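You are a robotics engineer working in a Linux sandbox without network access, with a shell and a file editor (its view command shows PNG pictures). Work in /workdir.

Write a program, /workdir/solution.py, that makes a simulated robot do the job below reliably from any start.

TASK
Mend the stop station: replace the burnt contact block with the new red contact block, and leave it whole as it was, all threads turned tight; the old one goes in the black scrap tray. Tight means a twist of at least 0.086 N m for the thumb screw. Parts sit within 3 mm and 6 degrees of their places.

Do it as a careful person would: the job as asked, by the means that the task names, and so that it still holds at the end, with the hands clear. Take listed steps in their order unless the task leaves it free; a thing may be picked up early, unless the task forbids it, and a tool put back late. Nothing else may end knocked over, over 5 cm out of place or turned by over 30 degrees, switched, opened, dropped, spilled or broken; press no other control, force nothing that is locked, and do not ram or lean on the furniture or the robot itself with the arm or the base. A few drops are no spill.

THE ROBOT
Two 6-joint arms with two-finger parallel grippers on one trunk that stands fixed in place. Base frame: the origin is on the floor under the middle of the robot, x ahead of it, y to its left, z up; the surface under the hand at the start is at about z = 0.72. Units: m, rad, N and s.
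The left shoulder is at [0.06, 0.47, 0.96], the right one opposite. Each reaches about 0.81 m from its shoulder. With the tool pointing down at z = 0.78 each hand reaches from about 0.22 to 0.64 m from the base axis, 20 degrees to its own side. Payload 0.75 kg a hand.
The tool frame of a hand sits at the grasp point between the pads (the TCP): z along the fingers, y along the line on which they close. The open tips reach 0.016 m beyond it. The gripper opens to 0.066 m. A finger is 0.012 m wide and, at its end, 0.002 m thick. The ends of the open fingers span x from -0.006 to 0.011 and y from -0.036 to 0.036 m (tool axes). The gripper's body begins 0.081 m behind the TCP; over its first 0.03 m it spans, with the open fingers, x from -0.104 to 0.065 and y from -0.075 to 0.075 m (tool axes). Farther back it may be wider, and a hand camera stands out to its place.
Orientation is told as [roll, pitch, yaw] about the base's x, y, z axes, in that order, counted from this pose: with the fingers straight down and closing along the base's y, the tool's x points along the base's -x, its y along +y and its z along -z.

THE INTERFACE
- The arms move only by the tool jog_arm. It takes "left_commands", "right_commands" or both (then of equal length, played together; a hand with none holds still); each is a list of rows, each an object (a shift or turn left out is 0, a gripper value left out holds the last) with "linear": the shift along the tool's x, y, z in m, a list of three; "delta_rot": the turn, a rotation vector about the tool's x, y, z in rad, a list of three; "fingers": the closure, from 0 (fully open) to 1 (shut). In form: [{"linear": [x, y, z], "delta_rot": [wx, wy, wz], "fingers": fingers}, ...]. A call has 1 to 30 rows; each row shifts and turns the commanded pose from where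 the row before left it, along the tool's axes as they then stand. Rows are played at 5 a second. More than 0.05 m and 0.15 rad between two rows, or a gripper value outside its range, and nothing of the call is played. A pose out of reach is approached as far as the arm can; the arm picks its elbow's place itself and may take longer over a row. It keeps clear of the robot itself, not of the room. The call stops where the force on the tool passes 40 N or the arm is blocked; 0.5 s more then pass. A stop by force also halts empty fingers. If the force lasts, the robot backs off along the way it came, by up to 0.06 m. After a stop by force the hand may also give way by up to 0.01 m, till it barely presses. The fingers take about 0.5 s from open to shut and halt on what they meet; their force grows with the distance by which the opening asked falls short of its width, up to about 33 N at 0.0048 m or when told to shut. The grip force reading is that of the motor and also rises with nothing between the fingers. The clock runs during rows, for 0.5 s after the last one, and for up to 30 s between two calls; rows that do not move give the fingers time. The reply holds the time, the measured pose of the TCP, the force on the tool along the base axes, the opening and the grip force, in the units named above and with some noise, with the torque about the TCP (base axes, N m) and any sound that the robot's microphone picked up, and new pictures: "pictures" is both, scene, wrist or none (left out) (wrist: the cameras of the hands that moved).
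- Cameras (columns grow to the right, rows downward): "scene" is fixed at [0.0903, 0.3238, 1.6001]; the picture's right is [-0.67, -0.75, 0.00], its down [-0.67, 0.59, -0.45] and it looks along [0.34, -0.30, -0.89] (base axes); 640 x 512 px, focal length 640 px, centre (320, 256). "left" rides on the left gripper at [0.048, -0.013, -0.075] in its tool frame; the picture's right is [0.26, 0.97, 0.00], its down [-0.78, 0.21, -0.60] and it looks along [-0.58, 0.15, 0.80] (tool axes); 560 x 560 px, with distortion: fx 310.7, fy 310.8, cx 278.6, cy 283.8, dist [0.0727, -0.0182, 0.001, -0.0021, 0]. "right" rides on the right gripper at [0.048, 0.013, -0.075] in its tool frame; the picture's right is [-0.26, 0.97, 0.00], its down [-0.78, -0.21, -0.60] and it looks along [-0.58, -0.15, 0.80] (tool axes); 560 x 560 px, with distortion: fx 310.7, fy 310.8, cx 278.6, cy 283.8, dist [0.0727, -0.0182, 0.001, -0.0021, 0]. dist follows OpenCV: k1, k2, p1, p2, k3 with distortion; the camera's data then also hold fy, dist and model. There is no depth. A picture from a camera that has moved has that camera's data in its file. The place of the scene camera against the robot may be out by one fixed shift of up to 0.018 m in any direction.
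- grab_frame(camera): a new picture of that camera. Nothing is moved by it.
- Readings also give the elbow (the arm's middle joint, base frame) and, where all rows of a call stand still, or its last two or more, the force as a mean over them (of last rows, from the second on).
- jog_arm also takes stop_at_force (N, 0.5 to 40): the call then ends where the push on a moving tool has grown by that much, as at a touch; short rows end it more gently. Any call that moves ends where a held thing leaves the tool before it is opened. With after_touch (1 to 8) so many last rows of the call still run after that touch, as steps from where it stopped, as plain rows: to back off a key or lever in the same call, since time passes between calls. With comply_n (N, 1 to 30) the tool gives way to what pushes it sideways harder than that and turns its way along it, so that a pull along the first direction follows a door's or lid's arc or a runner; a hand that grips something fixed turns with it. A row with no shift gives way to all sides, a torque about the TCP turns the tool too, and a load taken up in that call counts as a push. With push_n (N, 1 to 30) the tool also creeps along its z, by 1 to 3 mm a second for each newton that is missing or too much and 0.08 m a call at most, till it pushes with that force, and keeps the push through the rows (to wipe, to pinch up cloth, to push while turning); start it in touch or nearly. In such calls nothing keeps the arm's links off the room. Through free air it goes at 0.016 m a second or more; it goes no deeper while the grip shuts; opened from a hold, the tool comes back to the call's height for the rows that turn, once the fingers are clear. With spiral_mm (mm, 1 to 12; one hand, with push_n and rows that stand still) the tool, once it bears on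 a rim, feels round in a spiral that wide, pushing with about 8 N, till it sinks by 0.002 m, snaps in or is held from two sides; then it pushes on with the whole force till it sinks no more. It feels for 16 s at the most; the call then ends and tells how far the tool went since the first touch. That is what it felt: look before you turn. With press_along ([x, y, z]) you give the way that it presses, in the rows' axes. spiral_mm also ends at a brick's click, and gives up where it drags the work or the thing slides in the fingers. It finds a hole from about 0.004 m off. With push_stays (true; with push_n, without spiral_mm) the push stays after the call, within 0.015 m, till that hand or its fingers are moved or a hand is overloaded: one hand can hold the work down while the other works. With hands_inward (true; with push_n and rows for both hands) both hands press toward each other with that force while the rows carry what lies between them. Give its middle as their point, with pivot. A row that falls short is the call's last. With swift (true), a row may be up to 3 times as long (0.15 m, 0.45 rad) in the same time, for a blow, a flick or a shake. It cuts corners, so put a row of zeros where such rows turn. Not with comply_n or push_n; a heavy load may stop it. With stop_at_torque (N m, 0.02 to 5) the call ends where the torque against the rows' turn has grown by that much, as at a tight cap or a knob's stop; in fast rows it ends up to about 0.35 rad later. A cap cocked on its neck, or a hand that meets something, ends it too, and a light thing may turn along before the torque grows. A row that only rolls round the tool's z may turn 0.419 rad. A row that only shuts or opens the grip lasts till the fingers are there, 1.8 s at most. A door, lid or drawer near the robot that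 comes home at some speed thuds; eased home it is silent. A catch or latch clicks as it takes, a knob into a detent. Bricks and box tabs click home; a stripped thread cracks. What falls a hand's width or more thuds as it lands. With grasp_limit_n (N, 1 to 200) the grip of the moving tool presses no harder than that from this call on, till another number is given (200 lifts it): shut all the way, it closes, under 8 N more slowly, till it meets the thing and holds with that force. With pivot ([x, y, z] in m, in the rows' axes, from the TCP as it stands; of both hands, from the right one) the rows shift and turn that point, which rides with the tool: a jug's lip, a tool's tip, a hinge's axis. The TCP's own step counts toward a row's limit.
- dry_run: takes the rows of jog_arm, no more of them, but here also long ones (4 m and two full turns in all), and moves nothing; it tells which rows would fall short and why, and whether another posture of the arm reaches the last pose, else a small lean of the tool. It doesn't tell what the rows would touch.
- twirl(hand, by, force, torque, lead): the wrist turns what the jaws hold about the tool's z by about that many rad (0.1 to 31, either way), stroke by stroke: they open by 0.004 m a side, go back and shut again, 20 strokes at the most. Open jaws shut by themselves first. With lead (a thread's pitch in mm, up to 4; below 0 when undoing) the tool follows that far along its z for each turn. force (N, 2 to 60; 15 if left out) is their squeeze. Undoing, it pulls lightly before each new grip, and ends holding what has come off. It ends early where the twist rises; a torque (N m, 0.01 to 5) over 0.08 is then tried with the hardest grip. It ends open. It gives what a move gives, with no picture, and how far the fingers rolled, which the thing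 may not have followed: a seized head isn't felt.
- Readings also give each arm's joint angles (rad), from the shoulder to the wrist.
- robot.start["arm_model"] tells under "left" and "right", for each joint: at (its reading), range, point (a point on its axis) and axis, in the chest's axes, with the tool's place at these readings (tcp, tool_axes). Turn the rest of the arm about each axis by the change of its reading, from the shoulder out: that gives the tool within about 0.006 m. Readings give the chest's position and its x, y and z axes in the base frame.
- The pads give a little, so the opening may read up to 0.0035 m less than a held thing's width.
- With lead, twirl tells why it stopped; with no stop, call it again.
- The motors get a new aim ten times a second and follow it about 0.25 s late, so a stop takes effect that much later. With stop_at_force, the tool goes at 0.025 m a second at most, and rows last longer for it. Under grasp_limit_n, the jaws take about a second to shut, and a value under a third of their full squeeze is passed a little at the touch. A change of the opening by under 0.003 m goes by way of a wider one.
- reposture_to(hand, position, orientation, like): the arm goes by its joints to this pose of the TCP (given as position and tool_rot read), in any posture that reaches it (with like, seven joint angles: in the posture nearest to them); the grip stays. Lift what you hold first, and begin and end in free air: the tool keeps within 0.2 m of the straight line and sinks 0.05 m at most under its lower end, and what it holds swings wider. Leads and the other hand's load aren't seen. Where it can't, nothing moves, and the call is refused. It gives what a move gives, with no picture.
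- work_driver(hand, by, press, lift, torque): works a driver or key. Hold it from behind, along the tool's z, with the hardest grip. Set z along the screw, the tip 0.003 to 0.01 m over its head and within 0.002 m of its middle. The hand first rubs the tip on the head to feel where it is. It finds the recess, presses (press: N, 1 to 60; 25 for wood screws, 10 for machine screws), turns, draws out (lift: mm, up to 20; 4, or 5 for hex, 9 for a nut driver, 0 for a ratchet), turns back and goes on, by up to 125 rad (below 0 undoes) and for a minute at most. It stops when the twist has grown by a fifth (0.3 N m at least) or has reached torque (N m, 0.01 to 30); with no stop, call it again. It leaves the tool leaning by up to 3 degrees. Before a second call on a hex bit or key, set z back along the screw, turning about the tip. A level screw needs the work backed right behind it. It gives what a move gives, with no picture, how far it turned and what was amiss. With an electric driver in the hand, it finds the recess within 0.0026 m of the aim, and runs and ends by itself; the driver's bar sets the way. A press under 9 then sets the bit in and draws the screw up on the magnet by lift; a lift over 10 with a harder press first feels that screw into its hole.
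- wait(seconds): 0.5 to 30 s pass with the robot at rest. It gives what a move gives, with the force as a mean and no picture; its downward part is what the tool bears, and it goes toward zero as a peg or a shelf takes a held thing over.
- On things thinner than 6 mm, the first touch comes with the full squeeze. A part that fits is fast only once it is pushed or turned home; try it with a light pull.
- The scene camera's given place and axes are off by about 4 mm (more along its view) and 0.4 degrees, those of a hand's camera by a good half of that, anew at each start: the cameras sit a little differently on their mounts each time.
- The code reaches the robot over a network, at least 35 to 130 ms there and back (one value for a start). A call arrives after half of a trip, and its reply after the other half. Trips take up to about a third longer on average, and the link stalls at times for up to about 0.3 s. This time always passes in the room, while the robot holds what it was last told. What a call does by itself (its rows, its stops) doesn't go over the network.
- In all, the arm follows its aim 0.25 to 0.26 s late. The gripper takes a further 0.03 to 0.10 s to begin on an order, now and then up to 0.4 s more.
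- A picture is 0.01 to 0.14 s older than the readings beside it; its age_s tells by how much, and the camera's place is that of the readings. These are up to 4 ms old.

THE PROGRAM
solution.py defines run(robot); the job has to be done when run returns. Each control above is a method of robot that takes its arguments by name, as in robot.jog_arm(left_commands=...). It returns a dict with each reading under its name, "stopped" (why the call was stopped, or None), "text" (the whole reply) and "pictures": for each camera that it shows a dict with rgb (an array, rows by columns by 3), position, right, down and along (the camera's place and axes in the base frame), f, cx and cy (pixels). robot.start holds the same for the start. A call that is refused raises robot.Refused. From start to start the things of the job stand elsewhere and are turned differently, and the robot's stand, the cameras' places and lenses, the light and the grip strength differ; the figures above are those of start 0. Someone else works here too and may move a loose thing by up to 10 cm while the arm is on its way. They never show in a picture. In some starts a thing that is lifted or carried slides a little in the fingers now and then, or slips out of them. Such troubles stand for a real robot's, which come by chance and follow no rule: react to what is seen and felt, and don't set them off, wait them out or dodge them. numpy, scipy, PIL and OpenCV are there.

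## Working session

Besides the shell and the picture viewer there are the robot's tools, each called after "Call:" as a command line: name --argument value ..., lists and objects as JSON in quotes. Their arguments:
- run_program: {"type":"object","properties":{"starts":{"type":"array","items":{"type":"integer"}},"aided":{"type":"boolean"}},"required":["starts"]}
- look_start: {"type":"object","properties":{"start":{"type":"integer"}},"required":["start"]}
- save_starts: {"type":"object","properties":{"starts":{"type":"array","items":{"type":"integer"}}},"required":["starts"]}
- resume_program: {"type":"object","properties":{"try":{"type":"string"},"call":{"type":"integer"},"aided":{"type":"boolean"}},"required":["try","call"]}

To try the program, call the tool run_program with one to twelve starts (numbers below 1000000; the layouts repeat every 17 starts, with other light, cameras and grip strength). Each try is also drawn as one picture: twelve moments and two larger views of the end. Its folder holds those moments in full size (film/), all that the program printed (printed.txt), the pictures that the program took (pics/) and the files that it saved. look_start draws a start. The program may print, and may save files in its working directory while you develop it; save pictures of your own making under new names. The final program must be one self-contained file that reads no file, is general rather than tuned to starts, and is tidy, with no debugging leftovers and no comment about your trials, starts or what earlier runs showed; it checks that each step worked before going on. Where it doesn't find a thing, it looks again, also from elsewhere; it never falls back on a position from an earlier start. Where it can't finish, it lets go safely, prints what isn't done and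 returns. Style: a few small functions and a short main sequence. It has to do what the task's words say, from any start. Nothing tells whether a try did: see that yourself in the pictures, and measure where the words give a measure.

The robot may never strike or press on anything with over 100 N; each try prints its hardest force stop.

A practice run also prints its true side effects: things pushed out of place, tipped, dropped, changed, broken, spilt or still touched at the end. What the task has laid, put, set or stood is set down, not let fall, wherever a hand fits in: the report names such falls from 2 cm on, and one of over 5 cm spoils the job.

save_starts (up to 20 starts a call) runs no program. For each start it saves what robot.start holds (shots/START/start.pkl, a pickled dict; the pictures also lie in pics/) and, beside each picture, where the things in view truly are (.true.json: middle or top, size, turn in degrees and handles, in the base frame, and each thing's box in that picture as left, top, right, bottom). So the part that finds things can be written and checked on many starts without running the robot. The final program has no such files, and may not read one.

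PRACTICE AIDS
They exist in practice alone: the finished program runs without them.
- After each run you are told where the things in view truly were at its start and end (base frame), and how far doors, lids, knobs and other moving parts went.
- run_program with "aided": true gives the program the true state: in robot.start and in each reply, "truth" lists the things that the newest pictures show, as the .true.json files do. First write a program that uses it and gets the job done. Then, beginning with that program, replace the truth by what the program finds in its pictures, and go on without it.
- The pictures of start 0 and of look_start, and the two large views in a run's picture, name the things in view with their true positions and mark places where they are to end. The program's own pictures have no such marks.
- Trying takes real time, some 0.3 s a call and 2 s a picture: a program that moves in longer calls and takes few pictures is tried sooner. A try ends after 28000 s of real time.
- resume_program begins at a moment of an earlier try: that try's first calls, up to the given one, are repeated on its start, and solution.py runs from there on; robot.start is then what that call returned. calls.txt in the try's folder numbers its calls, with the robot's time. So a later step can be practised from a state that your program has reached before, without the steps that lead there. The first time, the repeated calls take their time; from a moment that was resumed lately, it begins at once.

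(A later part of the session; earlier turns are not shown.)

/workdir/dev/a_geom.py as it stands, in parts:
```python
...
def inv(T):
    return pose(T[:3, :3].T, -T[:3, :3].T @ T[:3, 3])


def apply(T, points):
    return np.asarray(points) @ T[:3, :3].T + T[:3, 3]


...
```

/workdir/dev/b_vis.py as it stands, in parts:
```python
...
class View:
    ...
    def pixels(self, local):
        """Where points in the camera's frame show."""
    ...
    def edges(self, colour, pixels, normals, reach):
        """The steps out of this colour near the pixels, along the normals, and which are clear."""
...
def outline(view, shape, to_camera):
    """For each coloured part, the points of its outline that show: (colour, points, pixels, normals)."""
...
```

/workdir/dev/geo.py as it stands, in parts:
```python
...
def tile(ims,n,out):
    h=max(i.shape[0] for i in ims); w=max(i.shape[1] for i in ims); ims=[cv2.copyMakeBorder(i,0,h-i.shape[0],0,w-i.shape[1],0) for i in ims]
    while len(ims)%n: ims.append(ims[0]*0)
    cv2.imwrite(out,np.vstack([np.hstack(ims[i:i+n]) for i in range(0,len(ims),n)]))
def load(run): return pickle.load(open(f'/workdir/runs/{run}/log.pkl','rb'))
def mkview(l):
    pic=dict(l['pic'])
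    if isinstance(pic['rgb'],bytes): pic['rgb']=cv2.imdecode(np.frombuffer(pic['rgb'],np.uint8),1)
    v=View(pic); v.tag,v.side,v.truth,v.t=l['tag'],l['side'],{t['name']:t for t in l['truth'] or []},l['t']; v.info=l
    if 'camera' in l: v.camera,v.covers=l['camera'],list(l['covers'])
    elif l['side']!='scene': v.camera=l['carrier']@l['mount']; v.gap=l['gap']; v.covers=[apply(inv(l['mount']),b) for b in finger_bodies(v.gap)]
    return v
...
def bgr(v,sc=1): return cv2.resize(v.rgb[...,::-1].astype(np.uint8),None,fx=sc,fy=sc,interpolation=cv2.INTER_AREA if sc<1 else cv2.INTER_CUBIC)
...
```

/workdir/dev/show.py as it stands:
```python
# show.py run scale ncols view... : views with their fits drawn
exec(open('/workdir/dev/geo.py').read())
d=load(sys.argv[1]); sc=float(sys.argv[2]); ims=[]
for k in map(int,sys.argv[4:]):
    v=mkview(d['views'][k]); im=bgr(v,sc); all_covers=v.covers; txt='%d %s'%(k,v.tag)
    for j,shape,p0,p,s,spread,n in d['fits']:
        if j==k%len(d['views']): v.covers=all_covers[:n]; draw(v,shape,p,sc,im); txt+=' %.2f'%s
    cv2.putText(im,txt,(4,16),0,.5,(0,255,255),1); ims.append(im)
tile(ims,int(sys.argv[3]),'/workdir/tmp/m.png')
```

Call:
run_program --starts '[0,5]' --aided true

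```text
start 0: the program ran to its end; ended at 1013 s after 584 calls; force stops 0; side effects: none; picture: runs/025_start0/film.png
truly, at the start (base frame, m): stop station base middle [0.372, 0.187, 0.741], turned -113.0 degrees; stop station lid middle [0.368, 0.179, 0.764], turned -113.0 degrees; red contact block middle [0.361, -0.006, 0.735], turned -170.0 degrees; red button head middle [0.387, 0.225, 0.789], turned -113.0 degrees; green button head middle [0.368, 0.179, 0.784], turned -113.0 degrees; blue button head middle [0.349, 0.133, 0.784], turned -113.0 degrees; thumb screw middle [0.381, 0.277, 0.762], turned -113.0 degrees; thumb screw middle [0.429, 0.257, 0.762], turned -113.0 degrees; thumb screw middle [0.308, 0.101, 0.762], turned -113.0 degrees; thumb screw middle [0.356, 0.081, 0.762], turned -113.0 degrees; black scrap tray top [0.459, -0.04, 0.724], turned -104.0 degrees; screw stand middle [0.42, 0.345, 0.744], turned -90.0 degrees; circuit board middle [0.58, 0.28, 0.729], turned -86.0 degrees; small white cup middle [0.58, 0.5, 0.759], turned -90.0 degrees; battery pack middle [0.62, 0.4, 0.731], turned -80.0 degrees; hex key middle [0.655, 0.24, 0.722], turned -85.0 degrees
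truly, at the end (base frame, m): stop station base middle [0.357, 0.185, 0.741], turned -111.0 degrees; white shield plate middle [0.466, 0.165, 0.727], turned 69.0 degrees; stop station lid middle [0.389, 0.45, 0.742], turned -156.0 degrees; red contact block middle [0.361, -0.006, 0.735], turned -170.0 degrees; red contact block middle [0.366, 0.208, 0.739], turned -111.0 degrees; green contact block middle [0.353, 0.175, 0.739], turned -111.0 degrees; blue contact block middle [0.336, 0.13, 0.739], turned -111.0 degrees; red button head middle [0.435, 0.47, 0.767], turned -156.0 degrees; green button head middle [0.389, 0.45, 0.762], turned -156.0 degrees; blue button head middle [0.344, 0.43, 0.762], turned -156.0 degrees; thumb screw middle [0.292, 0.435, 0.75], turned -2.0 degrees; thumb screw middle [0.312, 0.388, 0.75], turned -1.0 degrees; burnt contact block middle [0.454, -0.036, 0.739], turned -141.0 degrees; black scrap tray top [0.46, -0.041, 0.724], turned -104.0 degrees; screw stand middle [0.42, 0.345, 0.744], turned -90.0 degrees; small white cup middle [0.58, 0.5, 0.759], turned -90.0 degrees
truly, parts that move: flash button slides from 0 (shut) to 4 (open) mm: -0 at the start, -0 to -0 on the way, -0 at the end; test button slides from 0 (shut) to 4 (open) mm: -0 at the start, -0 to -0 on the way, -0 at the end; tester lid clamp turns from 0 (shut) to 90 (open) degrees: 90 at the start, 90 to 90 on the way, 90 at the end
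Trouble: the new block is not where it was
Trouble: the new block is not where it was
Trouble: the new block is not where it was
Trouble: the new block is not where it was
Trouble: the new block is not where it was
Not done: fit the new block; put the plate back; put the lid back; tighten a screw; tighten a screw; tighten a screw; tighten a screw; slide the station back

start 5: the program ran to its end; ended at 1279 s after 659 calls; force stops 0; side effects: station block red a is still touched; picture: runs/025_start5/film.png
truly, at the start (base frame, m): stop station base middle [0.329, 0.149, 0.741], turned -91.0 degrees; stop station lid middle [0.329, 0.14, 0.764], turned -91.0 degrees; red contact block middle [0.262, 0.083, 0.735], turned 16.0 degrees; red button head middle [0.33, 0.19, 0.789], turned -91.0 degrees; green button head middle [0.329, 0.14, 0.784], turned -91.0 degrees; blue button head middle [0.328, 0.09, 0.784], turned -91.0 degrees; thumb screw middle [0.305, 0.236, 0.762], turned -91.0 degrees; thumb screw middle [0.357, 0.235, 0.762], turned -91.0 degrees; thumb screw middle [0.301, 0.046, 0.762], turned -91.0 degrees; thumb screw middle [0.353, 0.045, 0.762], turned -91.0 degrees; black scrap tray top [0.453, 0.026, 0.724], turned 56.0 degrees; black scrap tray middle [0.453, 0.026, 0.732], turned 56.0 degrees; flash button middle [0.592, 0.11, 0.772], slid to -0.0 (shut 0.0, open 0.004); screw stand middle [0.42, 0.395, 0.744], turned -90.0 degrees; tester lid clamp middle [0.671, -0.018, 0.817], turned to 90.0 degrees (shut 0.0, open 90.0); test button middle [0.592, 0.16, 0.772], slid to -0.0 (shut 0.0, open 0.004)
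truly, at the end (base frame, m): stop station base middle [0.412, 0.118, 0.79], turned -127.0 degrees; white shield plate middle [0.295, 0.364, 0.727], turned -90.0 degrees; stop station lid middle [0.455, 0.241, 0.742], turned -90.0 degrees; red contact block middle [0.32, 0.477, 1.027], turned 90.0 degrees; red contact block middle [0.425, 0.136, 0.799], turned -127.0 degrees; green contact block middle [0.407, 0.111, 0.783], turned -127.0 degrees; blue contact block middle [0.381, 0.076, 0.762], turned -127.0 degrees; red button head middle [0.455, 0.291, 0.767], turned -90.0 degrees; green button head middle [0.455, 0.241, 0.762], turned -90.0 degrees; thumb screw middle [0.428, 0.335, 0.75], turned 64.0 degrees; thumb screw middle [0.48, 0.335, 0.75], turned 65.0 degrees; burnt contact block middle [0.452, 0.029, 0.739], turned -138.0 degrees; black scrap tray top [0.453, 0.026, 0.724], turned 56.0 degrees; screw stand middle [0.42, 0.395, 0.744], turned -90.0 degrees; small white cup middle [0.58, 0.55, 0.759], turned -90.0 degrees; battery pack middle [0.62, 0.45, 0.731], turned -80.0 degrees
truly, parts that move: flash button slides from 0 (shut) to 4 (open) mm: -0 at the start, -0 to -0 on the way, -0 at the end; tester lid clamp turns from 0 (shut) to 90 (open) degrees: 90 at the start, 90 to 90 on the way, 90 at the end; test button slides from 0 (shut) to 4 (open) mm: -0 at the start, -0 to -0 on the way, -0 at the end; tester lid turns from 0 (shut) to 100 (open) degrees: -0 at the start, -0 to -0 on the way, -0 at the end
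Trouble: the plate met something on its way down
Trouble: the plate met something on its way down
Trouble: the new block does not sit in its place
Trouble: the new block does not sit in its place
Trouble: the new block does not sit in its place
Trouble: the base is nowhere to be seen
Trouble: the base is nowhere to be seen
Not done: fit the new block; put the plate back; put the lid back; tighten a screw; tighten a screw; tighten a screw; tighten a screw; slide the station back
```

```bash
cd /workdir; cut -c1-190 runs/025_start0/log.txt | grep -v "    move" | awk '/STEP 4 /{skip=1} /STEP 7 /{skip=0} !skip' 
```

```text
   0.0 STEP 0 calibrate [] real 0 cpu 2
   5.9   spot scene lid True (array([0.378, 0.171, 0.714]), -113) 
  20.0   true_mount 0.79 [-1.9 -1.7 -0.4]
  20.0   spot 0 lid True (array([0.359, 0.172, 0.72 ]), -113) true [0.368, 0.179, 0.764] -113.0 tilt 0
  20.0   fit_joints 0.1 [-0.  -0.  -0.  -2.3  0.3  0.1] [-0.  0. -0.  0.  0.  0.]
  23.1   true_mount 0.81 [-0.2  0.   0. ]
  23.1   spot 1 lid True (array([0.369, 0.185, 0.717]), -113) true [0.368, 0.179, 0.764] -113.0 tilt 0
  23.1   fit_joints 0.6 [ 0.   0.3 -0.5 -2.   0.6  0.5] [-0.  0.  0.  0.  0. -0.]
  27.9   true_mount 0.79 [-0.1 -0.1 -0.1]
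  27.9   spot 2 lid True (array([0.37, 0.18, 0.72]), -113) true [0.368, 0.179, 0.764] -113.0 tilt 0
  27.9   fit_joints 0.6 [-0.   0.3 -0.6 -2.   0.8  1.4] [-0. -0.  0.  0. -0. -0.]
  32.1   true_mount 0.81 [ 0.1 -0.  -0.1]
  32.1   spot 3 lid True (array([0.371, 0.182, 0.719]), -112) true [0.368, 0.179, 0.764] -113.0 tilt 0
  32.1   fit_joints 0.8 [ 0.   0.1 -0.3 -2.1  0.5  1.4] [-0.  0. -0.  0. -0.  0.]
  36.2   true_mount 0.75 [-0.1 -0.   0.1]
  36.2   spot 4 lid True (array([0.37 , 0.182, 0.72 ]), -112) true [0.368, 0.179, 0.764] -113.0 tilt 0
  36.2   fit_joints 0.8 [-0.   0.2 -0.4 -2.1  0.5  1.6] [-0. -0.  0. -0.  0. -0.]
  47.4   true_mount 0.85 [0.7 3.1 1.7]
  47.4   spot 5 lid True (array([0.356, 0.164, 0.716]), -110) true [0.368, 0.179, 0.764] -113.0 tilt 0
  47.4   fit_joints 0.8 [ 0.4  0.2 -0.4 -2.1  0.6  1.7] [ 1.   0.2 -0.2 -2.1 -2.3  2.3]
  49.9   true_mount 0.85 [ 0.1 -0.1 -0.3]
  49.9   spot 6 lid True (array([0.367, 0.18 , 0.718]), -111) true [0.368, 0.179, 0.764] -113.0 tilt 0
  49.9   fit_joints 0.8 [ 0.5  0.2 -0.4 -2.1  0.6  1.8] [ 1.7  0.2 -0.3 -3.1 -2.2  3.1]
  53.3   true_mount 0.96 [-0.  -0.1  0.3]
  53.3   spot 7 lid True (array([0.365, 0.182, 0.72 ]), -112) true [0.368, 0.179, 0.764] -113.0 tilt 0
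  53.3   fit_joints 1.6 [-0.3  0.2 -0.4 -2.1  0.6  1.8] [ 1.4  0.2 -0.  -3.1 -3.1  2.1]
  56.0   true_mount 0.92 [-0.  0.  0.]
  56.0   spot 8 lid True (array([0.373, 0.183, 0.721]), -111) true [0.368, 0.179, 0.764] -113.0 tilt 0
  56.0   fit_joints 1.7 [-0.1  0.2 -0.4 -2.1  0.6  1.8] [ 1.6  0.2 -0.  -3.3 -2.9  2.6]
  58.9   true_mount 0.92 [-0.   0.1 -0.1]
  58.9   spot 9 lid True (array([0.372, 0.182, 0.72 ]), -111) true [0.368, 0.179, 0.764] -113.0 tilt 0
  58.9   fit_joints 1.9 [-0.1  0.2 -0.4 -2.1  0.6  1.7] [ 1.7  0.2 -0.  -3.4 -2.9  2.8]
  58.9 STEP 1 find_things [] real 65 cpu 16
  65.1   spot scene new block True (array([ 0.369, -0.013,  0.719]), 10) true [0.361, -0.006, 0.735] -170.0 tilt 0
  74.0   spot 10 new block True (array([ 0.366, -0.004,  0.72 ]), 11) true [0.361, -0.006, 0.735] -170.0 tilt 0
  77.5   spot scene tray True (array([ 0.471, -0.052,  0.709]), 76) true [0.459, -0.04, 0.732] -104.0 tilt 0
  83.5   spot 11 tray True (array([ 0.465, -0.036,  0.719]), 77) true [0.459, -0.04, 0.732] -104.0 tilt 0
  83.5 STEP 2 draw_station_near [] real 93 cpu 22
  83.5 STEP 3 undo [(-95, -26)] real 93 cpu 22
  92.3   look 12 l lid 0.99 [ 1.   0.4 -0.6 -0.2 -0.2 -0.1] at [0.372 0.183 0.719] -112 true [0.368, 0.179, 0.764] -113.0 tilt 0
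  92.3   screw_rise 0.0 view 12
 101.4   look 13 l lid 0.88 [-0.2 -0.2  0.5 -0.1 -0.1  0. ] at [0.372 0.183 0.72 ] -112 true [0.368, 0.179, 0.764] -113.0 tilt 0
 115.4   stroke 5.19 Tz -0.05
 116.4   look 14 l lid 0.94 [-0.7  0.3  0.2 -0.1  0.2  0.2] at [0.371 0.183 0.72 ] -111 true [0.368, 0.179, 0.764] -112.0 tilt 0
 124.1   stroke 5.20 Tz -0.09
 125.1   look 15 l lid 0.94 [-0.5  0.3 -0.2  0.2 -0.1  0.4] at [0.371 0.184 0.72 ] -111 true [0.367, 0.18, 0.764] -112.0 tilt 0
 136.8   stroke 5.19 Tz -0.01
 137.8   look 16 l lid 0.95 [ 0.   0.   0.1 -0.1 -0.  -0. ] at [0.371 0.184 0.72 ] -111 true [0.367, 0.179, 0.764] -112.0 tilt 0
 147.3   stroke 5.19 Tz 0.1
 148.3   look 17 l lid 0.96 [-0.5  0.  -0.2  0.1  0.1  0.2] at [0.371 0.184 0.72 ] -111 true [0.367, 0.18, 0.764] -112.0 tilt 0
 157.6   stroke 5.20 Tz 0.05
 158.6   look 18 l lid 0.96 [-0.   0.7 -0.  -0.1 -0.1  0.3] at [0.371 0.184 0.72 ] -111 true [0.367, 0.18, 0.764] -112.0 tilt 0
 166.2   stroke 5.20 Tz 0.05
 167.2   look 19 l lid 0.96 [-0.3 -0.1  0.   0.   0.   0. ] at [0.37  0.184 0.72 ] -111 true [0.367, 0.18, 0.764] -112.0 tilt 0
 175.6   stroke 5.19 Tz -0.04
 176.6   look 20 l lid 0.95 [ 0.1  0.1  0.1  0.  -0.1 -0. ] at [0.37  0.184 0.72 ] -111 true [0.367, 0.18, 0.764] -112.0 tilt 0
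 189.8   stroke 5.20 Tz 0.02
 190.8   look 21 l lid 0.95 [-0.3  0.9 -0.2  0.   0.   0.4] at [0.37  0.185 0.72 ] -110 true [0.366, 0.181, 0.764] -111.0 tilt 0
 198.8   stroke 5.19 Tz 0.04
 208.7   look 22 l lid 0.98 [ 0.1  0.1  0.1 -0.1  0.1 -0. ] at [0.37  0.185 0.72 ] -110 true [0.366, 0.181, 0.764] -111.0 tilt 0
 208.7   screw_rise 5.0 view 22
 618.9 STEP 7 survey [] real 779 cpu 30
 641.3 STEP 8 lay_aside ['lid'] real 803 cpu 31
 651.6   look 61 l lid 0.92 [ 0.7  0.2  1.1  0.2 -0.3 -0. ] at [0.365 0.186 0.72 ] -111 true [0.361, 0.182, 0.764] -111.0 tilt 0
 653.7   look 62 l lid 0.90 [ 0.3 -0.  -0.3 -0.   0.1 -0. ] at [0.365 0.186 0.72 ] -111 true [0.361, 0.182, 0.764] -111.0 tilt 0
 661.5   look 63 l lid 0.87 [ 0.1 -0.2 -0.   0.  -0.1  0.1] at [0.365 0.186 0.72 ] -110 true [0.361, 0.182, 0.764] -111.0 tilt 0
 662.7   grasp left lid gap 29.2 off [-0.9 -0.2 -0.6 -0.   0.1 -0. ] lean 0
 667.0   held 64 l lid 0.84 [-0.2 -0.1 -0.  -0.2  0.1  0.1] gap 29.2 true [0.358, 0.186, 0.815] -111.0 tilt 1
 667.0   cheapest lid [0.388 0.456] -156 cost 0.278 of 2321
 674.4   press left 2 [ 0.5 -0.2 -8.1  0.1 -0.1  0.1] [2.1, -0.4, 2.0] z -18.7
 679.2   look 65 l lid 0.91 [-0.1 -0.3 -4.4 -0.1 -0.   0.1] at [0.39  0.455 0.697] -155 true [0.389, 0.45, 0.742] -156.0 tilt 0
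 679.2 STEP 9 lay_aside ['plate'] real 859 cpu 32
 687.9   look 66 l plate 1.00 [-2.3  2.3  0.6 -0.3  0.2 -0. ] at [0.363 0.188 0.721] -110 true [0.359, 0.184, 0.761] -111.0 tilt 0
 690.4   look 67 l plate 1.00 [-0.1  0.1 -0.2  0.   0.1  0.1] at [0.363 0.188 0.72 ] -110 true [0.359, 0.184, 0.761] -111.0 tilt 0
 695.5   look 68 l plate 1.00 [ 0.   0.4 -0.1 -0.   0.1 -0.2] at [0.363 0.188 0.72 ] -111 true [0.359, 0.184, 0.761] -111.0 tilt 0
 696.8   grasp left plate gap 55.1 off [-0.  -0.9  0.5 -0.5  0.2  0.2] lean 0
 701.0   held 69 l plate 0.99 [ 0.   0.1  0.1 -0.2  0.2  0.3] gap 55.1 true [0.359, 0.185, 0.803] -111.0 tilt 0
 701.0   cheapest plate [0.468 0.172] -110 cost 0.161 of 550
 711.2   press left 2 [-0.3 -0.2 -8.4  0.1 -0.  -0.1] [-3.0, 2.0, 8.7] z -29.8
 716.3   look 70 l plate 1.00 [ 0.1 -0.  -4.  -0.4 -0.2  0.5] at [0.469 0.171 0.686] 70 true [0.466, 0.165, 0.727] 69.0 tilt 0
 716.3 STEP 10 find_burnt_seat [] real 902 cpu 33
 729.5   look 71 l base 0.91 [-2.8  3.1  0.7 -0.4  0.1  0.1] at [0.362 0.189 0.721] -110 true [0.362, 0.194, 0.741] -111.0 tilt 0
 729.5 STEP 11 pull_burnt [] real 914 cpu 34
 745.0   look 72 r base 0.90 [-0.1 -1.   1.2  0.5 -0.4  0.2] at [0.362 0.188 0.722] -110 true [0.362, 0.194, 0.741] -111.0 tilt 0
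 750.1   look 73 r base 0.86 [-0.3 -0.2 -0.2 -0.3  0.  -0. ] at [0.362 0.188 0.722] -110 true [0.362, 0.194, 0.741] -111.0 tilt 0
 756.8   look 74 r base 0.93 [-0.2 -0.   0.4  0.2 -0.1 -0. ] at [0.362 0.188 0.722] -110 true [0.362, 0.194, 0.741] -111.0 tilt 0
 760.0   press right 8 [ 3.1  5.5 -4.5  1.8 -0.9 -0. ] [-5.8, -9.9, 9.5] z 51.1
 766.0   look 75 l base 0.85 [ 0.8  1.6 -1.5 -0.4  0.2 -0.2] at [0.362 0.189 0.72 ] -110 true [0.362, 0.193, 0.741] -111.0 tilt 0
 771.9   look 76 l base 0.84 [ 0.   0.1  0.4 -0.1  0.  -0.1] at [0.362 0.189 0.721] -110 true [0.362, 0.193, 0.741] -111.0 tilt 0
 780.1   look 77 l base 0.86 [ 0.2  0.2 -0.5  0.2  0.1  0.1] at [0.363 0.189 0.72 ] -110 true [0.362, 0.194, 0.741] -111.0 tilt 0
 781.6   grasp left burnt block gap 12.5 off [ 0.1  0.6 -0.   0.6 -0.  -0.3] lean 0
 784.0     ! left pop 
 788.1   held 78 l burnt block 0.76 [-0.6 -0.1 -0.6  0.2 -2.9 -0.6] gap 12.5 true [0.381, 0.252, 0.807] -111.0 tilt 1
 788.1 STEP 12 scrap_burnt [] real 988 cpu 37
 799.5   held 79 l burnt block 0.85 [ 0.1 -0.6 -0.9 -0.8 -0.1 -0.7] gap 12.5 true [0.458, -0.04, 0.807] -142.0 tilt 18
 799.5   look 79 l tray 0.92 [-0.1  1.5  3.6 -0.   0.  -0.2] at [ 0.465 -0.034  0.723] 77 true None -104.0 tilt None
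 805.0   press left 2 [ -0.2   0.1 -19.    0.1   0.    0.1] [-8.2, 8.4, 5.4] z 11.9
 810.0 STEP 13 fit_new [] real 1014 cpu 38
 820.4   look 81 l new block 0.67 [-0.5  2.6  0.2 -0.   0.  -0.2] at [ 0.366 -0.002  0.72 ] 11 true [0.366, 0.208, 0.739] -111.0 tilt 0
 823.1   look 82 l new block 0.56 [-0.1  0.3 -0.1 -0.   0.  -0. ] at [ 0.366 -0.002  0.72 ] 11 true [0.366, 0.208, 0.739] -111.0 tilt 0
 831.0 TROUBLE the new block is not where it was
 831.0   look 83 l new block 0.53 [0. 0. 0. 0. 0. 0.] at [ 0.366 -0.002  0.72 ] 11 true [0.366, 0.208, 0.739] -111.0 tilt 0
 842.8   spot 84 base True (array([0.356, 0.181, 0.72 ]), -110) true [0.357, 0.185, 0.741] -111.0 tilt 0
 850.4   spot 85 new block True (array([ 0.366, -0.004,  0.72 ]), 11) true [0.366, 0.208, 0.739] -111.0 tilt 0
 864.7   look 86 l new block 0.64 [-0.4  2.6  0.2 -0.   0.  -0.2] at [ 0.366 -0.002  0.72 ] 11 true [0.366, 0.208, 0.739] -111.0 tilt 0
 871.0   look 87 l new block 0.60 [-0.1  0.   0.1 -0.   0.  -0.2] at [ 0.366 -0.002  0.72 ] 10 true [0.366, 0.208, 0.739] -111.0 tilt 0
 879.5 TROUBLE the new block is not where it was
 879.5   look 88 l new block 0.50 [0. 0. 0. 0. 0. 0.] at [ 0.366 -0.002  0.72 ] 10 true [0.366, 0.208, 0.739] -111.0 tilt 0
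 891.3   spot 89 base True (array([0.356, 0.181, 0.72 ]), -110) true [0.357, 0.185, 0.741] -111.0 tilt 0
 898.8   spot 90 new block True (array([ 0.366, -0.004,  0.72 ]), 11) true [0.366, 0.208, 0.739] -111.0 tilt 0
 909.7   look 91 l new block 0.69 [-0.3  3.   0.2 -0.   0.  -0.6] at [ 0.366 -0.001  0.72 ] 10 true [0.361, -0.006, 0.735] -170.0 tilt 0
 912.8   look 92 l new block 0.61 [-0.2 -0.   0.1 -0.   0.   0.2] at [ 0.365 -0.001  0.72 ] 11 true [0.366, 0.208, 0.739] -111.0 tilt 0
 920.9 TROUBLE the new block is not where it was
 920.9   look 93 l new block 0.51 [0. 0. 0. 0. 0. 0.] at [ 0.365 -0.001  0.72 ] 11 true [0.366, 0.208, 0.739] -111.0 tilt 0
 932.7   spot 94 base True (array([0.357, 0.181, 0.72 ]), -110) true [0.357, 0.185, 0.741] -111.0 tilt 0
 940.4   spot 95 new block True (array([ 0.366, -0.004,  0.72 ]), 11) true [0.366, 0.208, 0.739] -111.0 tilt 0
 951.5   look 96 l new block 0.69 [-0.6  2.7  0.  -0.   0.  -0.2] at [ 0.366 -0.002  0.72 ] 11 true [0.361, -0.006, 0.735] -170.0 tilt 0
 953.9 TROUBLE the new block is not where it was
 953.9   look 97 l new block 0.54 [0. 0. 0. 0. 0. 0.] at [ 0.366 -0.002  0.72 ] 11 true [0.366, 0.208, 0.739] -111.0 tilt 0
 966.2   spot 98 base True (array([0.356, 0.181, 0.72 ]), -110) true [0.357, 0.185, 0.741] -111.0 tilt 0
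 973.6   spot 99 new block True (array([ 0.366, -0.004,  0.72 ]), 11) true [0.366, 0.208, 0.739] -111.0 tilt 0
 988.7   look 100 l new block 0.73 [-0.7  2.7  0.1 -0.   0.  -0.7] at [ 0.366 -0.001  0.72 ] 10 true [0.361, -0.006, 0.735] -170.0 tilt 0
 992.6   look 101 l new block 0.58 [-0.2 -0.1  0.1 -0.   0.  -0. ] at [ 0.365 -0.002  0.72 ] 10 true [0.366, 0.208, 0.739] -111.0 tilt 0
1001.3 TROUBLE the new block is not where it was
1001.3   look 102 l new block 0.48 [0. 0. 0. 0. 0. 0.] at [ 0.365 -0.002  0.72 ] 10 true [0.366, 0.208, 0.739] -111.0 tilt 0
1001.3 STEP 14 leave [] real 1187 cpu 49
1012.9 END real 1196 cpu 49
```

```bash
cd /workdir; export OMP_NUM_THREADS=1; cut -c1-170 runs/025_start5/log.txt | awk '/STEP 8 /{p=1} p' | grep -v "look.*plate\|look.*lid" | head -120; python3 dev/show.py 025_start0 1 3 81 82 83 78 79 80
```

```text
 647.9 STEP 8 lay_aside ['lid'] real 796 cpu 33
 670.5   grasp left lid gap 29.6 off [-0.8 -0.3  2.  -0.  -0.1 -0. ] lean 0
 675.0   held 64 l lid 0.85 [-0.1 -0.4  0.1 -0.2 -0.2 -0. ] gap 29.6 true [0.325, 0.146, 0.818] -90.0 tilt 1
 675.0   cheapest lid [0.464 0.24 ] -90 cost 0.162 of 1222
 681.6   press left 2 [  0.3  -0.3 -10.1  -0.1  -0.3   0.1] [2.2, -1.4, 1.9] z -20.4
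 685.7 STEP 9 lay_aside ['plate'] real 852 cpu 34
 706.2   grasp left plate gap 55.3 off [-0.  -1.  -0.7 -0.2 -0.1 -0.2] lean 0
 710.5   held 69 l plate 1.00 [-0.4 -0.1  0.  -0.3  0.2 -0. ] gap 55.3 true [0.327, 0.145, 0.804] -90.0 tilt 0
 710.5   cheapest plate [0.308 0.36 ] -90 cost 0.300 of 2921
 717.4   press left 2 [-0.3  0.5 -5.4  0.  -0.2 -0.1] [1.9, -1.4, 4.0] z -25.4
 717.4 TROUBLE the plate met something on its way down
 721.6   cheapest plate [0.308 0.36 ] -90 cost 0.300 of 2921
 727.0   press left 2 [-0.9  0.4 -5.8  0.1  0.2  0.1] [0.5, -1.2, 4.5] z -25.8
 727.0 TROUBLE the plate met something on its way down
 731.5   cheapest plate [0.308 0.36 ] -90 cost 0.300 of 2921
 736.9   press left 2 [-0.7  0.8 -6.8  0.1  0.  -0. ] [0.4, -0.6, 4.1] z -28.5
 740.7 STEP 10 find_burnt_seat [] real 916 cpu 36
 745.3   spot 71 base True (array([0.335, 0.143, 0.721]), -90) true [0.326, 0.155, 0.741] -90.0 tilt 0
 752.5   look 72 l base 0.93 [ 1.9 -0.7  0.2 -0.4 -0.2  0.3] at [0.336 0.142 0.721] -90 true [0.326, 0.155, 0.741] -90.0 tilt 0
 752.5 STEP 11 pull_burnt [] real 928 cpu 36
 764.8   look 73 r base 0.90 [-2.2  7.2  1.9  0.6 -0.2 -0.1] at [0.334 0.149 0.723] -90 true [0.326, 0.155, 0.741] -90.0 tilt 0
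 768.7   look 74 r base 0.95 [-0.3  0.5  0.7 -0.   0.2 -0.1] at [0.334 0.15  0.723] -90 true [0.326, 0.155, 0.741] -90.0 tilt 0
 776.2   look 75 r base 0.93 [-0.4  0.5  0.5  0.2 -0.   0.1] at [0.334 0.15  0.724] -90 true [0.326, 0.155, 0.741] -90.0 tilt 0
 779.2   press right 8 [ 3.4  6.5 -7.4  2.  -1.  -0.1] [-4.5, -9.0, 11.5] z 53.0
 786.6   look 76 l base 0.86 [ 4.1 -8.1 -2.8 -0.8  0.2  0. ] at [0.338 0.142 0.721] -89 true [0.326, 0.155, 0.741] -90.0 tilt 0
 791.6   look 77 l base 0.79 [ 0.1  0.  -0.2 -0.  -0.4 -0.1] at [0.338 0.142 0.721] -90 true [0.326, 0.155, 0.741] -90.0 tilt 0
 798.2   look 78 l base 0.81 [ 0.3  0.5 -0.1  0.   0.3  0.1] at [0.338 0.143 0.721] -89 true [0.326, 0.155, 0.741] -90.0 tilt 0
 799.6   grasp left burnt block gap 12.8 off [-0.1  0.7 -0.2  0.6 -0.2 -0.1] lean 0
 802.1     ! left pop 
 802.1     move [-1.8 -1.5  0.6 -0.   0.1 -0.1] [5.2, -5.3, -6.2]
 806.3   held 79 l burnt block 0.78 [ 0.4  1.  -0.6  1.4 -1.   0.9] gap 12.8 true [0.326, 0.211, 0.809] -91.0 tilt 0
 806.3 STEP 12 scrap_burnt [] real 994 cpu 42
 818.0   held 80 l burnt block 0.92 [-0.9 -0.4  0.9 -1.1  0.6 -0.3] gap 12.8 true [0.425, 0.074, 0.958] -138.0 tilt 2
 818.0   spot 80 tray True (array([0.463, 0.022, 0.72 ]), 56) true [0.453, 0.026, 0.732] 56.0 tilt 0
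 821.0   held 81 l burnt block 0.94 [ 0.1 -0.2 -0.2 -0.5  0.2 -0.1] gap 12.8 true [0.447, 0.03, 0.793] -139.0 tilt 8
 821.0   look 81 l tray 0.88 [ 0.4 -0.   2.5  0.   0.   0.3] at [0.463 0.022 0.722] 57 true [0.453, 0.026, 0.732] 56.0 tilt 0
 827.2   press left 2 [  0.3   1.1 -19.9   0.    0.1   0. ] [2.1, -2.3, 3.3] z 9.1
 831.2 STEP 13 fit_new [] real 1024 cpu 42
 835.9   spot 83 new block True (array([0.271, 0.08 , 0.72 ]), 17) true [0.324, 0.174, 0.739] -90.0 tilt 0
 844.3   look 84 l new block 0.73 [ 1.  -0.5 -0.3  0.  -0.  -0.2] at [0.272 0.079 0.72 ] 16 true [0.324, 0.174, 0.739] -90.0 tilt 0
 846.7   look 85 l new block 0.65 [ 0.4 -0.2 -0.1 -0.  -0.  -0. ] at [0.272 0.079 0.72 ] 16 true [0.262, 0.083, 0.735] 16.0 tilt 0
 853.3   look 86 l new block 0.61 [ 0.2 -0.1 -0.3 -0.   0.  -0.2] at [0.272 0.079 0.719] 16 true [0.262, 0.083, 0.735] 16.0 tilt 0
 854.8   grasp left new block gap 12.8 off [-0.3 -0.2  0.2  0.  -0.1  0.5] lean 0
 859.7   held 87 l new block 0.76 [-0.1 -0.1  0.4 -0.4 -0.4  0.5] gap 12.8 true [0.324, 0.174, 0.739] -90.0 tilt 0
 866.4   held 88 l new block 0.75 [-0.3 -0.1  0.5 -0.1  0.4 -0.1] gap 12.8 true [0.324, 0.174, 0.739] -90.0 tilt 0
 866.4   look 88 l base 0.83 [-2.9 -5.8  0.4 -0.   0.1  0. ] at [0.335 0.137 0.721] -89 true [0.324, 0.15, 0.741] -90.0 tilt 0
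 870.1   held 89 l new block 0.65 [ 0.1  0.6 -0.2  1.1  0.1  0.6] gap 12.8 true [0.324, 0.174, 0.739] -90.0 tilt 0
 870.1   look 89 l base 0.76 [ 0.1  0.3  0.   0.  -0.4 -0.1] at [0.335 0.137 0.721] -90 true [0.324, 0.15, 0.741] -90.0 tilt 0
 877.4   held 90 l new block 0.68 [ 0.1  0.9 -0.   1.7  0.   0.3] gap 12.8 true [0.324, 0.174, 0.739] -90.0 tilt 0
 877.4   look 90 l base 0.77 [ 0.1  0.1 -0.1  0.   0.1 -0.1] at [0.335 0.137 0.721] -90 true [0.324, 0.15, 0.741] -90.0 tilt 0
 886.3     move [-0.5  0.2 -0.  -0.  -0.2  0.1] [-0.3, 0.4, 3.2]
 887.8     move [-0.9  1.4 -0.6  0.1  0.2 -0.4] [-3.9, 3.1, 3.5]
 889.1     move [-0.4  0.4 -0.8 -0.1  0.   0.1] [-4.2, 4.8, 3.7]
 890.1     move [ 0.7 -0.7  0.7 -0.2 -0.1  0.1] [-6.3, 5.9, 5.7]
 892.4     move [ 0.6 -1.8  0.9 -0.3 -0.6 -0.3] [0.6, -1.2, 10.5]
 893.6     move [ 0.7 -1.9  2.5 -0.1 -0.4 -0.4] [-7.5, 6.7, 13.0]
 895.8     move [ 1.2 -2.   3.9 -0.5 -0.1  0.1] [-2.8, 0.6, 22.4]
 898.4   press left 5 [-0.2  0.7  0.1  0.1  0.1  0. ] [0.8, -2.4, 6.7] z 9.5
 899.4   held 91 l new block 0.64 [ 0.2  1.3  0.4  2.9 -0.6 -0.3] gap 12.8 true [0.324, 0.174, 0.739] -91.0 tilt 0
 899.4 TROUBLE the new block does not sit in its place
 908.8   held 92 l new block 0.76 [-2.5 -1.4 -0.1 -3.3  4.8  0.7] gap 12.8 true [0.323, 0.174, 0.739] -90.0 tilt 0
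 908.8   spot 92 base True (array([0.332, 0.138, 0.72 ]), -89) true [0.323, 0.15, 0.741] -90.0 tilt 0
 913.9   held 93 l new block 0.77 [ 0.1  0.1 -0.1  0.1  0.1 -0.1] gap 12.8 true [0.323, 0.174, 0.739] -90.0 tilt 0
 913.9   look 93 l base 0.81 [ 2.8 -0.4  0.9 -0.3 -0.1  0.1] at [0.335 0.137 0.721] -89 true [0.323, 0.15, 0.741] -90.0 tilt 0
 917.5   held 94 l new block 0.73 [ 0.1  0.1 -0.1  0.2 -0.   0.1] gap 12.8 true [0.323, 0.174, 0.739] -90.0 tilt 0
 917.5   look 94 l base 0.77 [ 0.1  0.1 -0.1  0.  -0.2 -0. ] at [0.335 0.137 0.721] -89 true [0.323, 0.15, 0.741] -90.0 tilt 0
 921.9   held 95 l new block 0.67 [0.  1.3 0.1 2.7 0.1 0.4] gap 12.8 true [0.323, 0.174, 0.739] -90.0 tilt 0
 921.9   look 95 l base 0.77 [ 0.4  0.2 -0.  -0.   0.1 -0. ] at [0.335 0.138 0.721] -89 true [0.323, 0.15, 0.741] -90.0 tilt 0
 929.6     move [-0.4 -1.1  0.8 -0.1 -0.  -0.1] [-3.2, 2.6, 3.9]
 931.0     move [ 1.1 -1.3  1.1 -0.3 -0.3 -0.1] [-0.2, 0.6, 3.5]
 932.3     move [ 0.7 -0.8  0.9 -0.1 -0.2  0.2] [-1.4, 0.8, 2.6]
 933.5     move [ 0.1 -0.3  0.3 -0.2  0.2  0.2] [1.6, -0.4, 4.0]
 934.5     move [ 0.1 -0.2  1.5 -0.1 -0.1 -0.1] [-3.7, 4.4, 9.2]
 935.8     move [ 0.6 -0.5  2.8 -0.1 -0.2  0.1] [-5.0, 4.2, 18.8]
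 937.4     move [ 0.9 -1.2  3.9 -0.5 -0.1  0.3] [-7.1, 6.1, 29.5]
 940.0   press left 5 [-0.6  0.1  0.3  0.3  0.1 -0.1] [-2.3, 1.3, 5.1] z 9.7
 941.0   held 96 l new block 0.57 [-0.4 -1.3  0.6 -2.6  0.1 -0.1] gap 12.8 true [0.324, 0.174, 0.739] -90.0 tilt 0
 941.0 TROUBLE the new block does not sit in its place
 950.4   held 97 l new block 0.73 [-0.2 -0.2 -0.3 -0.6  0.5 -0.1] gap 12.8 true [0.322, 0.174, 0.739] -90.0 tilt 0
 950.4   spot 97 base True (array([0.331, 0.138, 0.72 ]), -89) true [0.323, 0.15, 0.741] -90.0 tilt 0
 955.3   held 98 l new block 0.75 [ 0.1  0.2 -0.1  0.4 -0.  -0.2] gap 12.8 true [0.322, 0.174, 0.739] -90.0 tilt 0
 955.3   look 98 l base 0.85 [ 3.1 -0.6  0.7 -0.3 -0.2  0.2] at [0.334 0.137 0.721] -89 true [0.323, 0.15, 0.741] -90.0 tilt 0
 962.5   held 99 l new block 0.73 [ 0.   0.   0.   0.1 -0.   0. ] gap 12.8 true [0.322, 0.174, 0.739] -90.0 tilt 0
 962.5   look 99 l base 0.77 [-0.1  0.1 -0.  -0.1 -0.2 -0.1] at [0.334 0.137 0.721] -89 true [0.323, 0.15, 0.741] -90.0 tilt 0
 968.5   held 100 l new block 0.61 [ 0.1 -2.   0.3 -4.1 -0.3  0.1] gap 12.8 true [0.322, 0.174, 0.739] -90.0 tilt 0
 968.5   look 100 l base 0.73 [ 0.1 -0.1 -0.1 -0.   0.1  0.1] at [0.334 0.137 0.721] -89 true [0.323, 0.15, 0.741] -90.0 tilt 0
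 976.5     move [ 1.1 -1.9  1.6 -0.5 -0.5  0. ] [-0.4, 0.5, 3.4]
 977.9     move [ 0.3  0.  -0.8 -0.1 -0.   0. ] [-2.5, 1.7, 2.3]
 979.1     move [ 0.1  0.2 -0.9  0.1  0.   0. ] [-1.8, 1.2, 3.3]
 980.1     move [ 0.3 -0.  -0.2 -0.1 -0.1  0. ] [0.2, 0.0, 3.5]
 981.4     move [ 0.1 -0.2  0.7 -0.1 -0.1 -0. ] [-5.1, 4.6, 2.6]
 982.6     move [-0.6 -1.1  0.3  0.1  0.1 -0. ] [-4.8, 3.6, 3.7]
 984.4     ! left snap 
 984.4     move [ 0.5 -1.4  0.2 -0.2 -0.1  0. ] [1.9, -2.9, 10.6]
 987.0   press left 5 [-0.   0.  -0.1  0.  -0.1 -0.1] [2.2, -3.5, 8.4] z 5.4
 988.1   held 101 l new block 0.70 [-2.7 -0.8  2.6 -0.7  3.   0.6] gap 12.8 true [0.323, 0.174, 0.739] -90.0 tilt 0
 988.1 TROUBLE the new block does not sit in its place
 996.6   held 102 l new block 0.71 [-1.1  1.   1.5  1.   0.6  0.2] gap 12.8 true [0.281, 0.163, 0.953] -140.0 tilt 5
 996.6   spot 102 base False  true [0.263, 0.148, 0.955] -140.0 tilt 5
1006.1   held 103 l new block 0.61 [ 0.1  0.2  0.   0.2 -0.4  0.2] gap 12.8 true [0.25, 0.294, 1.004] -161.0 tilt 16
1006.1   spot 103 base False  true [0.227, 0.287, 1.006] -161.0 tilt 16
1017.9   held 104 l new block 0.73 [-0.1  0.1  0.1  0.4  0.2 -0.4] gap 12.8 true [0.286, 0.106, 0.954] -71.0 tilt 4
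1017.9   spot 104 base False  true [0.294, 0.084, 0.956] -71.0 tilt 4
1027.5   spot scene base False  true [0.294, 0.084, 0.956] -71.0 tilt 4
1055.7   held 105 l new block 0.69 [ 0.1 -0.  -0.2  0.1 -0.2  0.2] gap 12.9 true [0.266, 0.08, 0.948] -149.0 tilt 6
1055.7   spot 105 base False  true [0.246, 0.068, 0.949] -149.0 tilt 6
1064.5   held 106 l new block 0.74 [-0.1  0.1  0.2  0.2 -0.  -0.1] gap 12.9 true [0.426, 0.117, 0.943] -132.0 tilt 6
1064.5   spot 106 base False  true [0.41, 0.099, 0.945] -132.0 tilt 6
1072.6     ! left pop, thud 
1073.6   held 107 l new block 0.68 [ 4.9  1.  -4.8  2.3 -6.2 -1.2] gap 12.9 true [0.425, 0.136, 0.799] -127.0 tilt 27
1073.6   spot 107 base False  true [0.412, 0.118, 0.79] -127.0 tilt 27
1082.4   held 108 l new block 0.76 [ 0.1 -0.1 -0.4 -0.2 -0.1  0.1] gap 12.9 true [0.264, 0.321, 0.953] 50.0 tilt 5
1082.4   spot 108 base False  true [0.412, 0.118, 0.79] -127.0 tilt 27
1092.1   held 109 l new block 0.68 [ 0.1  0.3 -0.5  0.5 -0.   0.2] gap 12.9 true [0.273, 0.51, 0.947] 97.0 tilt 11
1092.1   spot 109 base False  true [0.412, 0.118, 0.79] -127.0 tilt 27
1104.2   spot 110 base False  true [0.412, 0.118, 0.79] -127.0 tilt 27
1113.4   spot 111 base False  true [0.412, 0.118, 0.79] -127.0 tilt 27
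1113.4 TROUBLE the base is nowhere to be seen
1130.2   held 112 l new block 0.78 [-0.5 -0.3  0.1 -0.9  1.  -0.2] gap 12.8 true [0.425, 0.136, 0.799] -127.0 tilt 27
1130.2   spot 112 base False  true [0.412, 0.118, 0.79] -127.0 tilt 27
```

View /workdir/tmp/m.png

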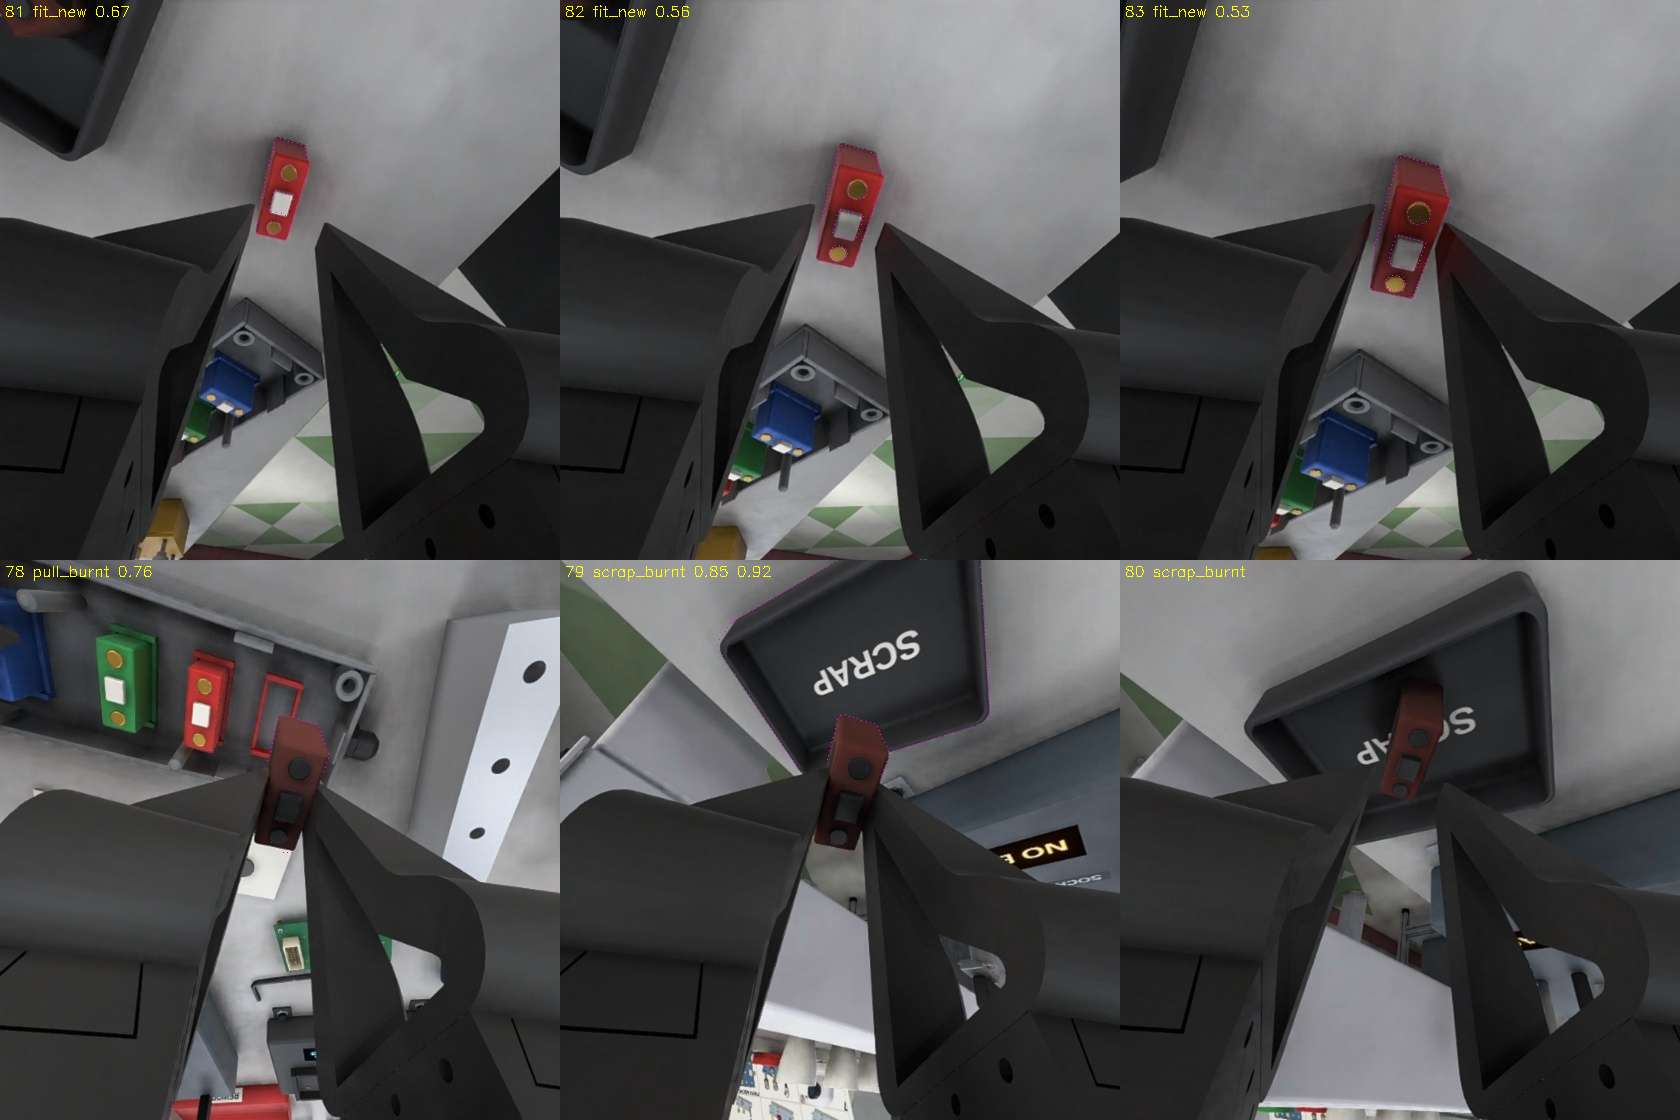

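```bash
cd /workdir; export OMP_NUM_THREADS=1; cat > tmp/t.py <<'E'
exec(open('dev/geo.py').read())
ims=[]
for run,ks in (('025_start0',(82,83)),('025_start5',(86,87,89,90))):
    d=load(run)
    for k in ks:
        v=mkview(d['views'][k]); sc=4; im=bgr(v,sc)
        j,shape,p0,p,s,spread,n=[f for f in d['fits'] if f[0]==k][0]; v.covers=v.covers[:n]
        for c,P,px,nn in outline(v,shape,inv(v.camera)@p):
            t,ok=v.edges(c,px,nn,2); r=((t-px)*nn).sum(1)
            print(run,k,c,len(P),'clear %.2f'%ok.mean(),'mean %.2f sd %.2f'%(r[ok].mean(),r[ok].std()) if ok.any() else '')
            for q,tt,o,rr in zip(px,t,ok,r):
                cv2.circle(im,tuple(np.round((q+.5)*sc-.5).astype(int)),1,(0,255,0) if o and abs(rr)<1 else (255,255,0) if o else (255,0,255),-1)
        c=(v.pixels(apply(inv(v.camera)@p,[0,0,.02]))*sc).astype(int); ims.append(im[c[1]-330:c[1]+370,c[0]-220:c[0]+220])
tile(ims,3,'tmp/m.png')
ims=[]
for run in ('025_start0','025_start5'):
    f=dict(load(run)['states'])[8]['rest']['free']; ims.append(cv2.resize(np.dstack([f*255]*3).astype(np.uint8).transpose(1,0,2)[::-1,::-1].copy(),None,fx=3,fy=3,interpolation=0))
tile(ims,1,'tmp/m2.png')
E
python3 tmp/t.py; grep -h -A1 "STEP [3-6] " runs/025_start*/log.txt | grep look | cut -c1-100;  grep -h "screw_rise" runs/025_start*/log.txt | awk '{printf $3" "}'
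```

```text
025_start0 82 red 73 clear 1.00 mean -0.94 sd 1.25
025_start0 82 white 24 clear 1.00 mean -0.70 sd 1.64
025_start0 82 yellow 16 clear 1.00 mean 0.35 sd 0.85
025_start0 82 yellow 16 clear 1.00 mean 0.82 sd 0.54
025_start0 83 red 75 clear 0.77 mean -0.67 sd 1.15
025_start0 83 white 28 clear 1.00 mean -0.30 sd 2.02
025_start0 83 yellow 16 clear 1.00 mean 0.57 sd 0.93
025_start0 83 yellow 16 clear 1.00 mean 0.80 sd 0.85
025_start5 86 red 68 clear 1.00 mean -1.33 sd 1.44
025_start5 86 white 24 clear 1.00 mean -0.38 sd 1.92
025_start5 86 yellow 16 clear 1.00 mean 0.62 sd 0.39
025_start5 86 yellow 16 clear 1.00 mean 0.30 sd 0.82
025_start5 87 red 34 clear 1.00 mean -0.06 sd 0.30
025_start5 87 white 16 clear 1.00 mean -0.24 sd 2.10
025_start5 87 yellow 16 clear 1.00 mean 0.58 sd 0.38
025_start5 87 yellow 12 clear 1.00 mean 0.32 sd 1.11
025_start5 89 red 34 clear 1.00 mean -0.33 sd 1.02
025_start5 89 white 15 clear 1.00 mean -0.44 sd 2.22
025_start5 89 yellow 16 clear 1.00 mean 0.47 sd 0.56
025_start5 89 yellow 12 clear 1.00 mean 0.33 sd 0.64
025_start5 90 red 35 clear 0.97 mean 0.32 sd 0.85
025_start5 90 white 15 clear 1.00 mean -0.45 sd 2.19
025_start5 90 yellow 16 clear 1.00 mean 0.42 sd 0.61
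025_start5 90 yellow 12 clear 1.00 mean -0.02 sd 0.62
  92.3   look 12 l lid 0.99 [ 1.   0.4 -0.6 -0.2 -0.2 -0.1] at [0.372 0.183 0.719] -112 true [0.368,
 215.7   look 23 l lid 0.99 [-0.4  0.   0.3 -0.   0.1 -0.2] at [0.37  0.185 0.72 ] -110 true [0.366,
 341.0   look 34 l lid 0.92 [-1.2 -0.4 -0.2 -0.1  0.5 -0.1] at [0.367 0.186 0.719] -109 true [0.364,
 491.0   look 45 l lid 0.92 [ 0.5 -0.2 -0.3 -0.3 -0.2  0. ] at [0.366 0.186 0.719] -110 true [0.363,
  92.5   look 12 l lid 0.94 [ 2.4  0.2 -0.2  0.2 -0.1  0.3] at [0.341 0.137 0.72 ] -90 true [0.329, 
 229.5   look 23 l lid 0.95 [ 0.2 -0.1 -0.1  0.2 -0.1 -0.4] at [0.339 0.14  0.72 ] -90 true [0.327, 
 354.6   look 34 l lid 0.96 [-2.7 -1.3 -0.8 -0.6 -0.1  0.1] at [0.337 0.141 0.719] -90 true [0.328, 
 489.8   look 45 l lid 0.93 [ 0.1  0.2 -0.6 -0.2 -0.1 -0. ] at [0.337 0.14  0.719] -89 true [0.329, 
0.0 5.0 -0.25 5.0 0.5 5.75 0.75 5.5 0.25 5.5 -0.25 4.75 0.5 5.5 1.0 5.75 
```

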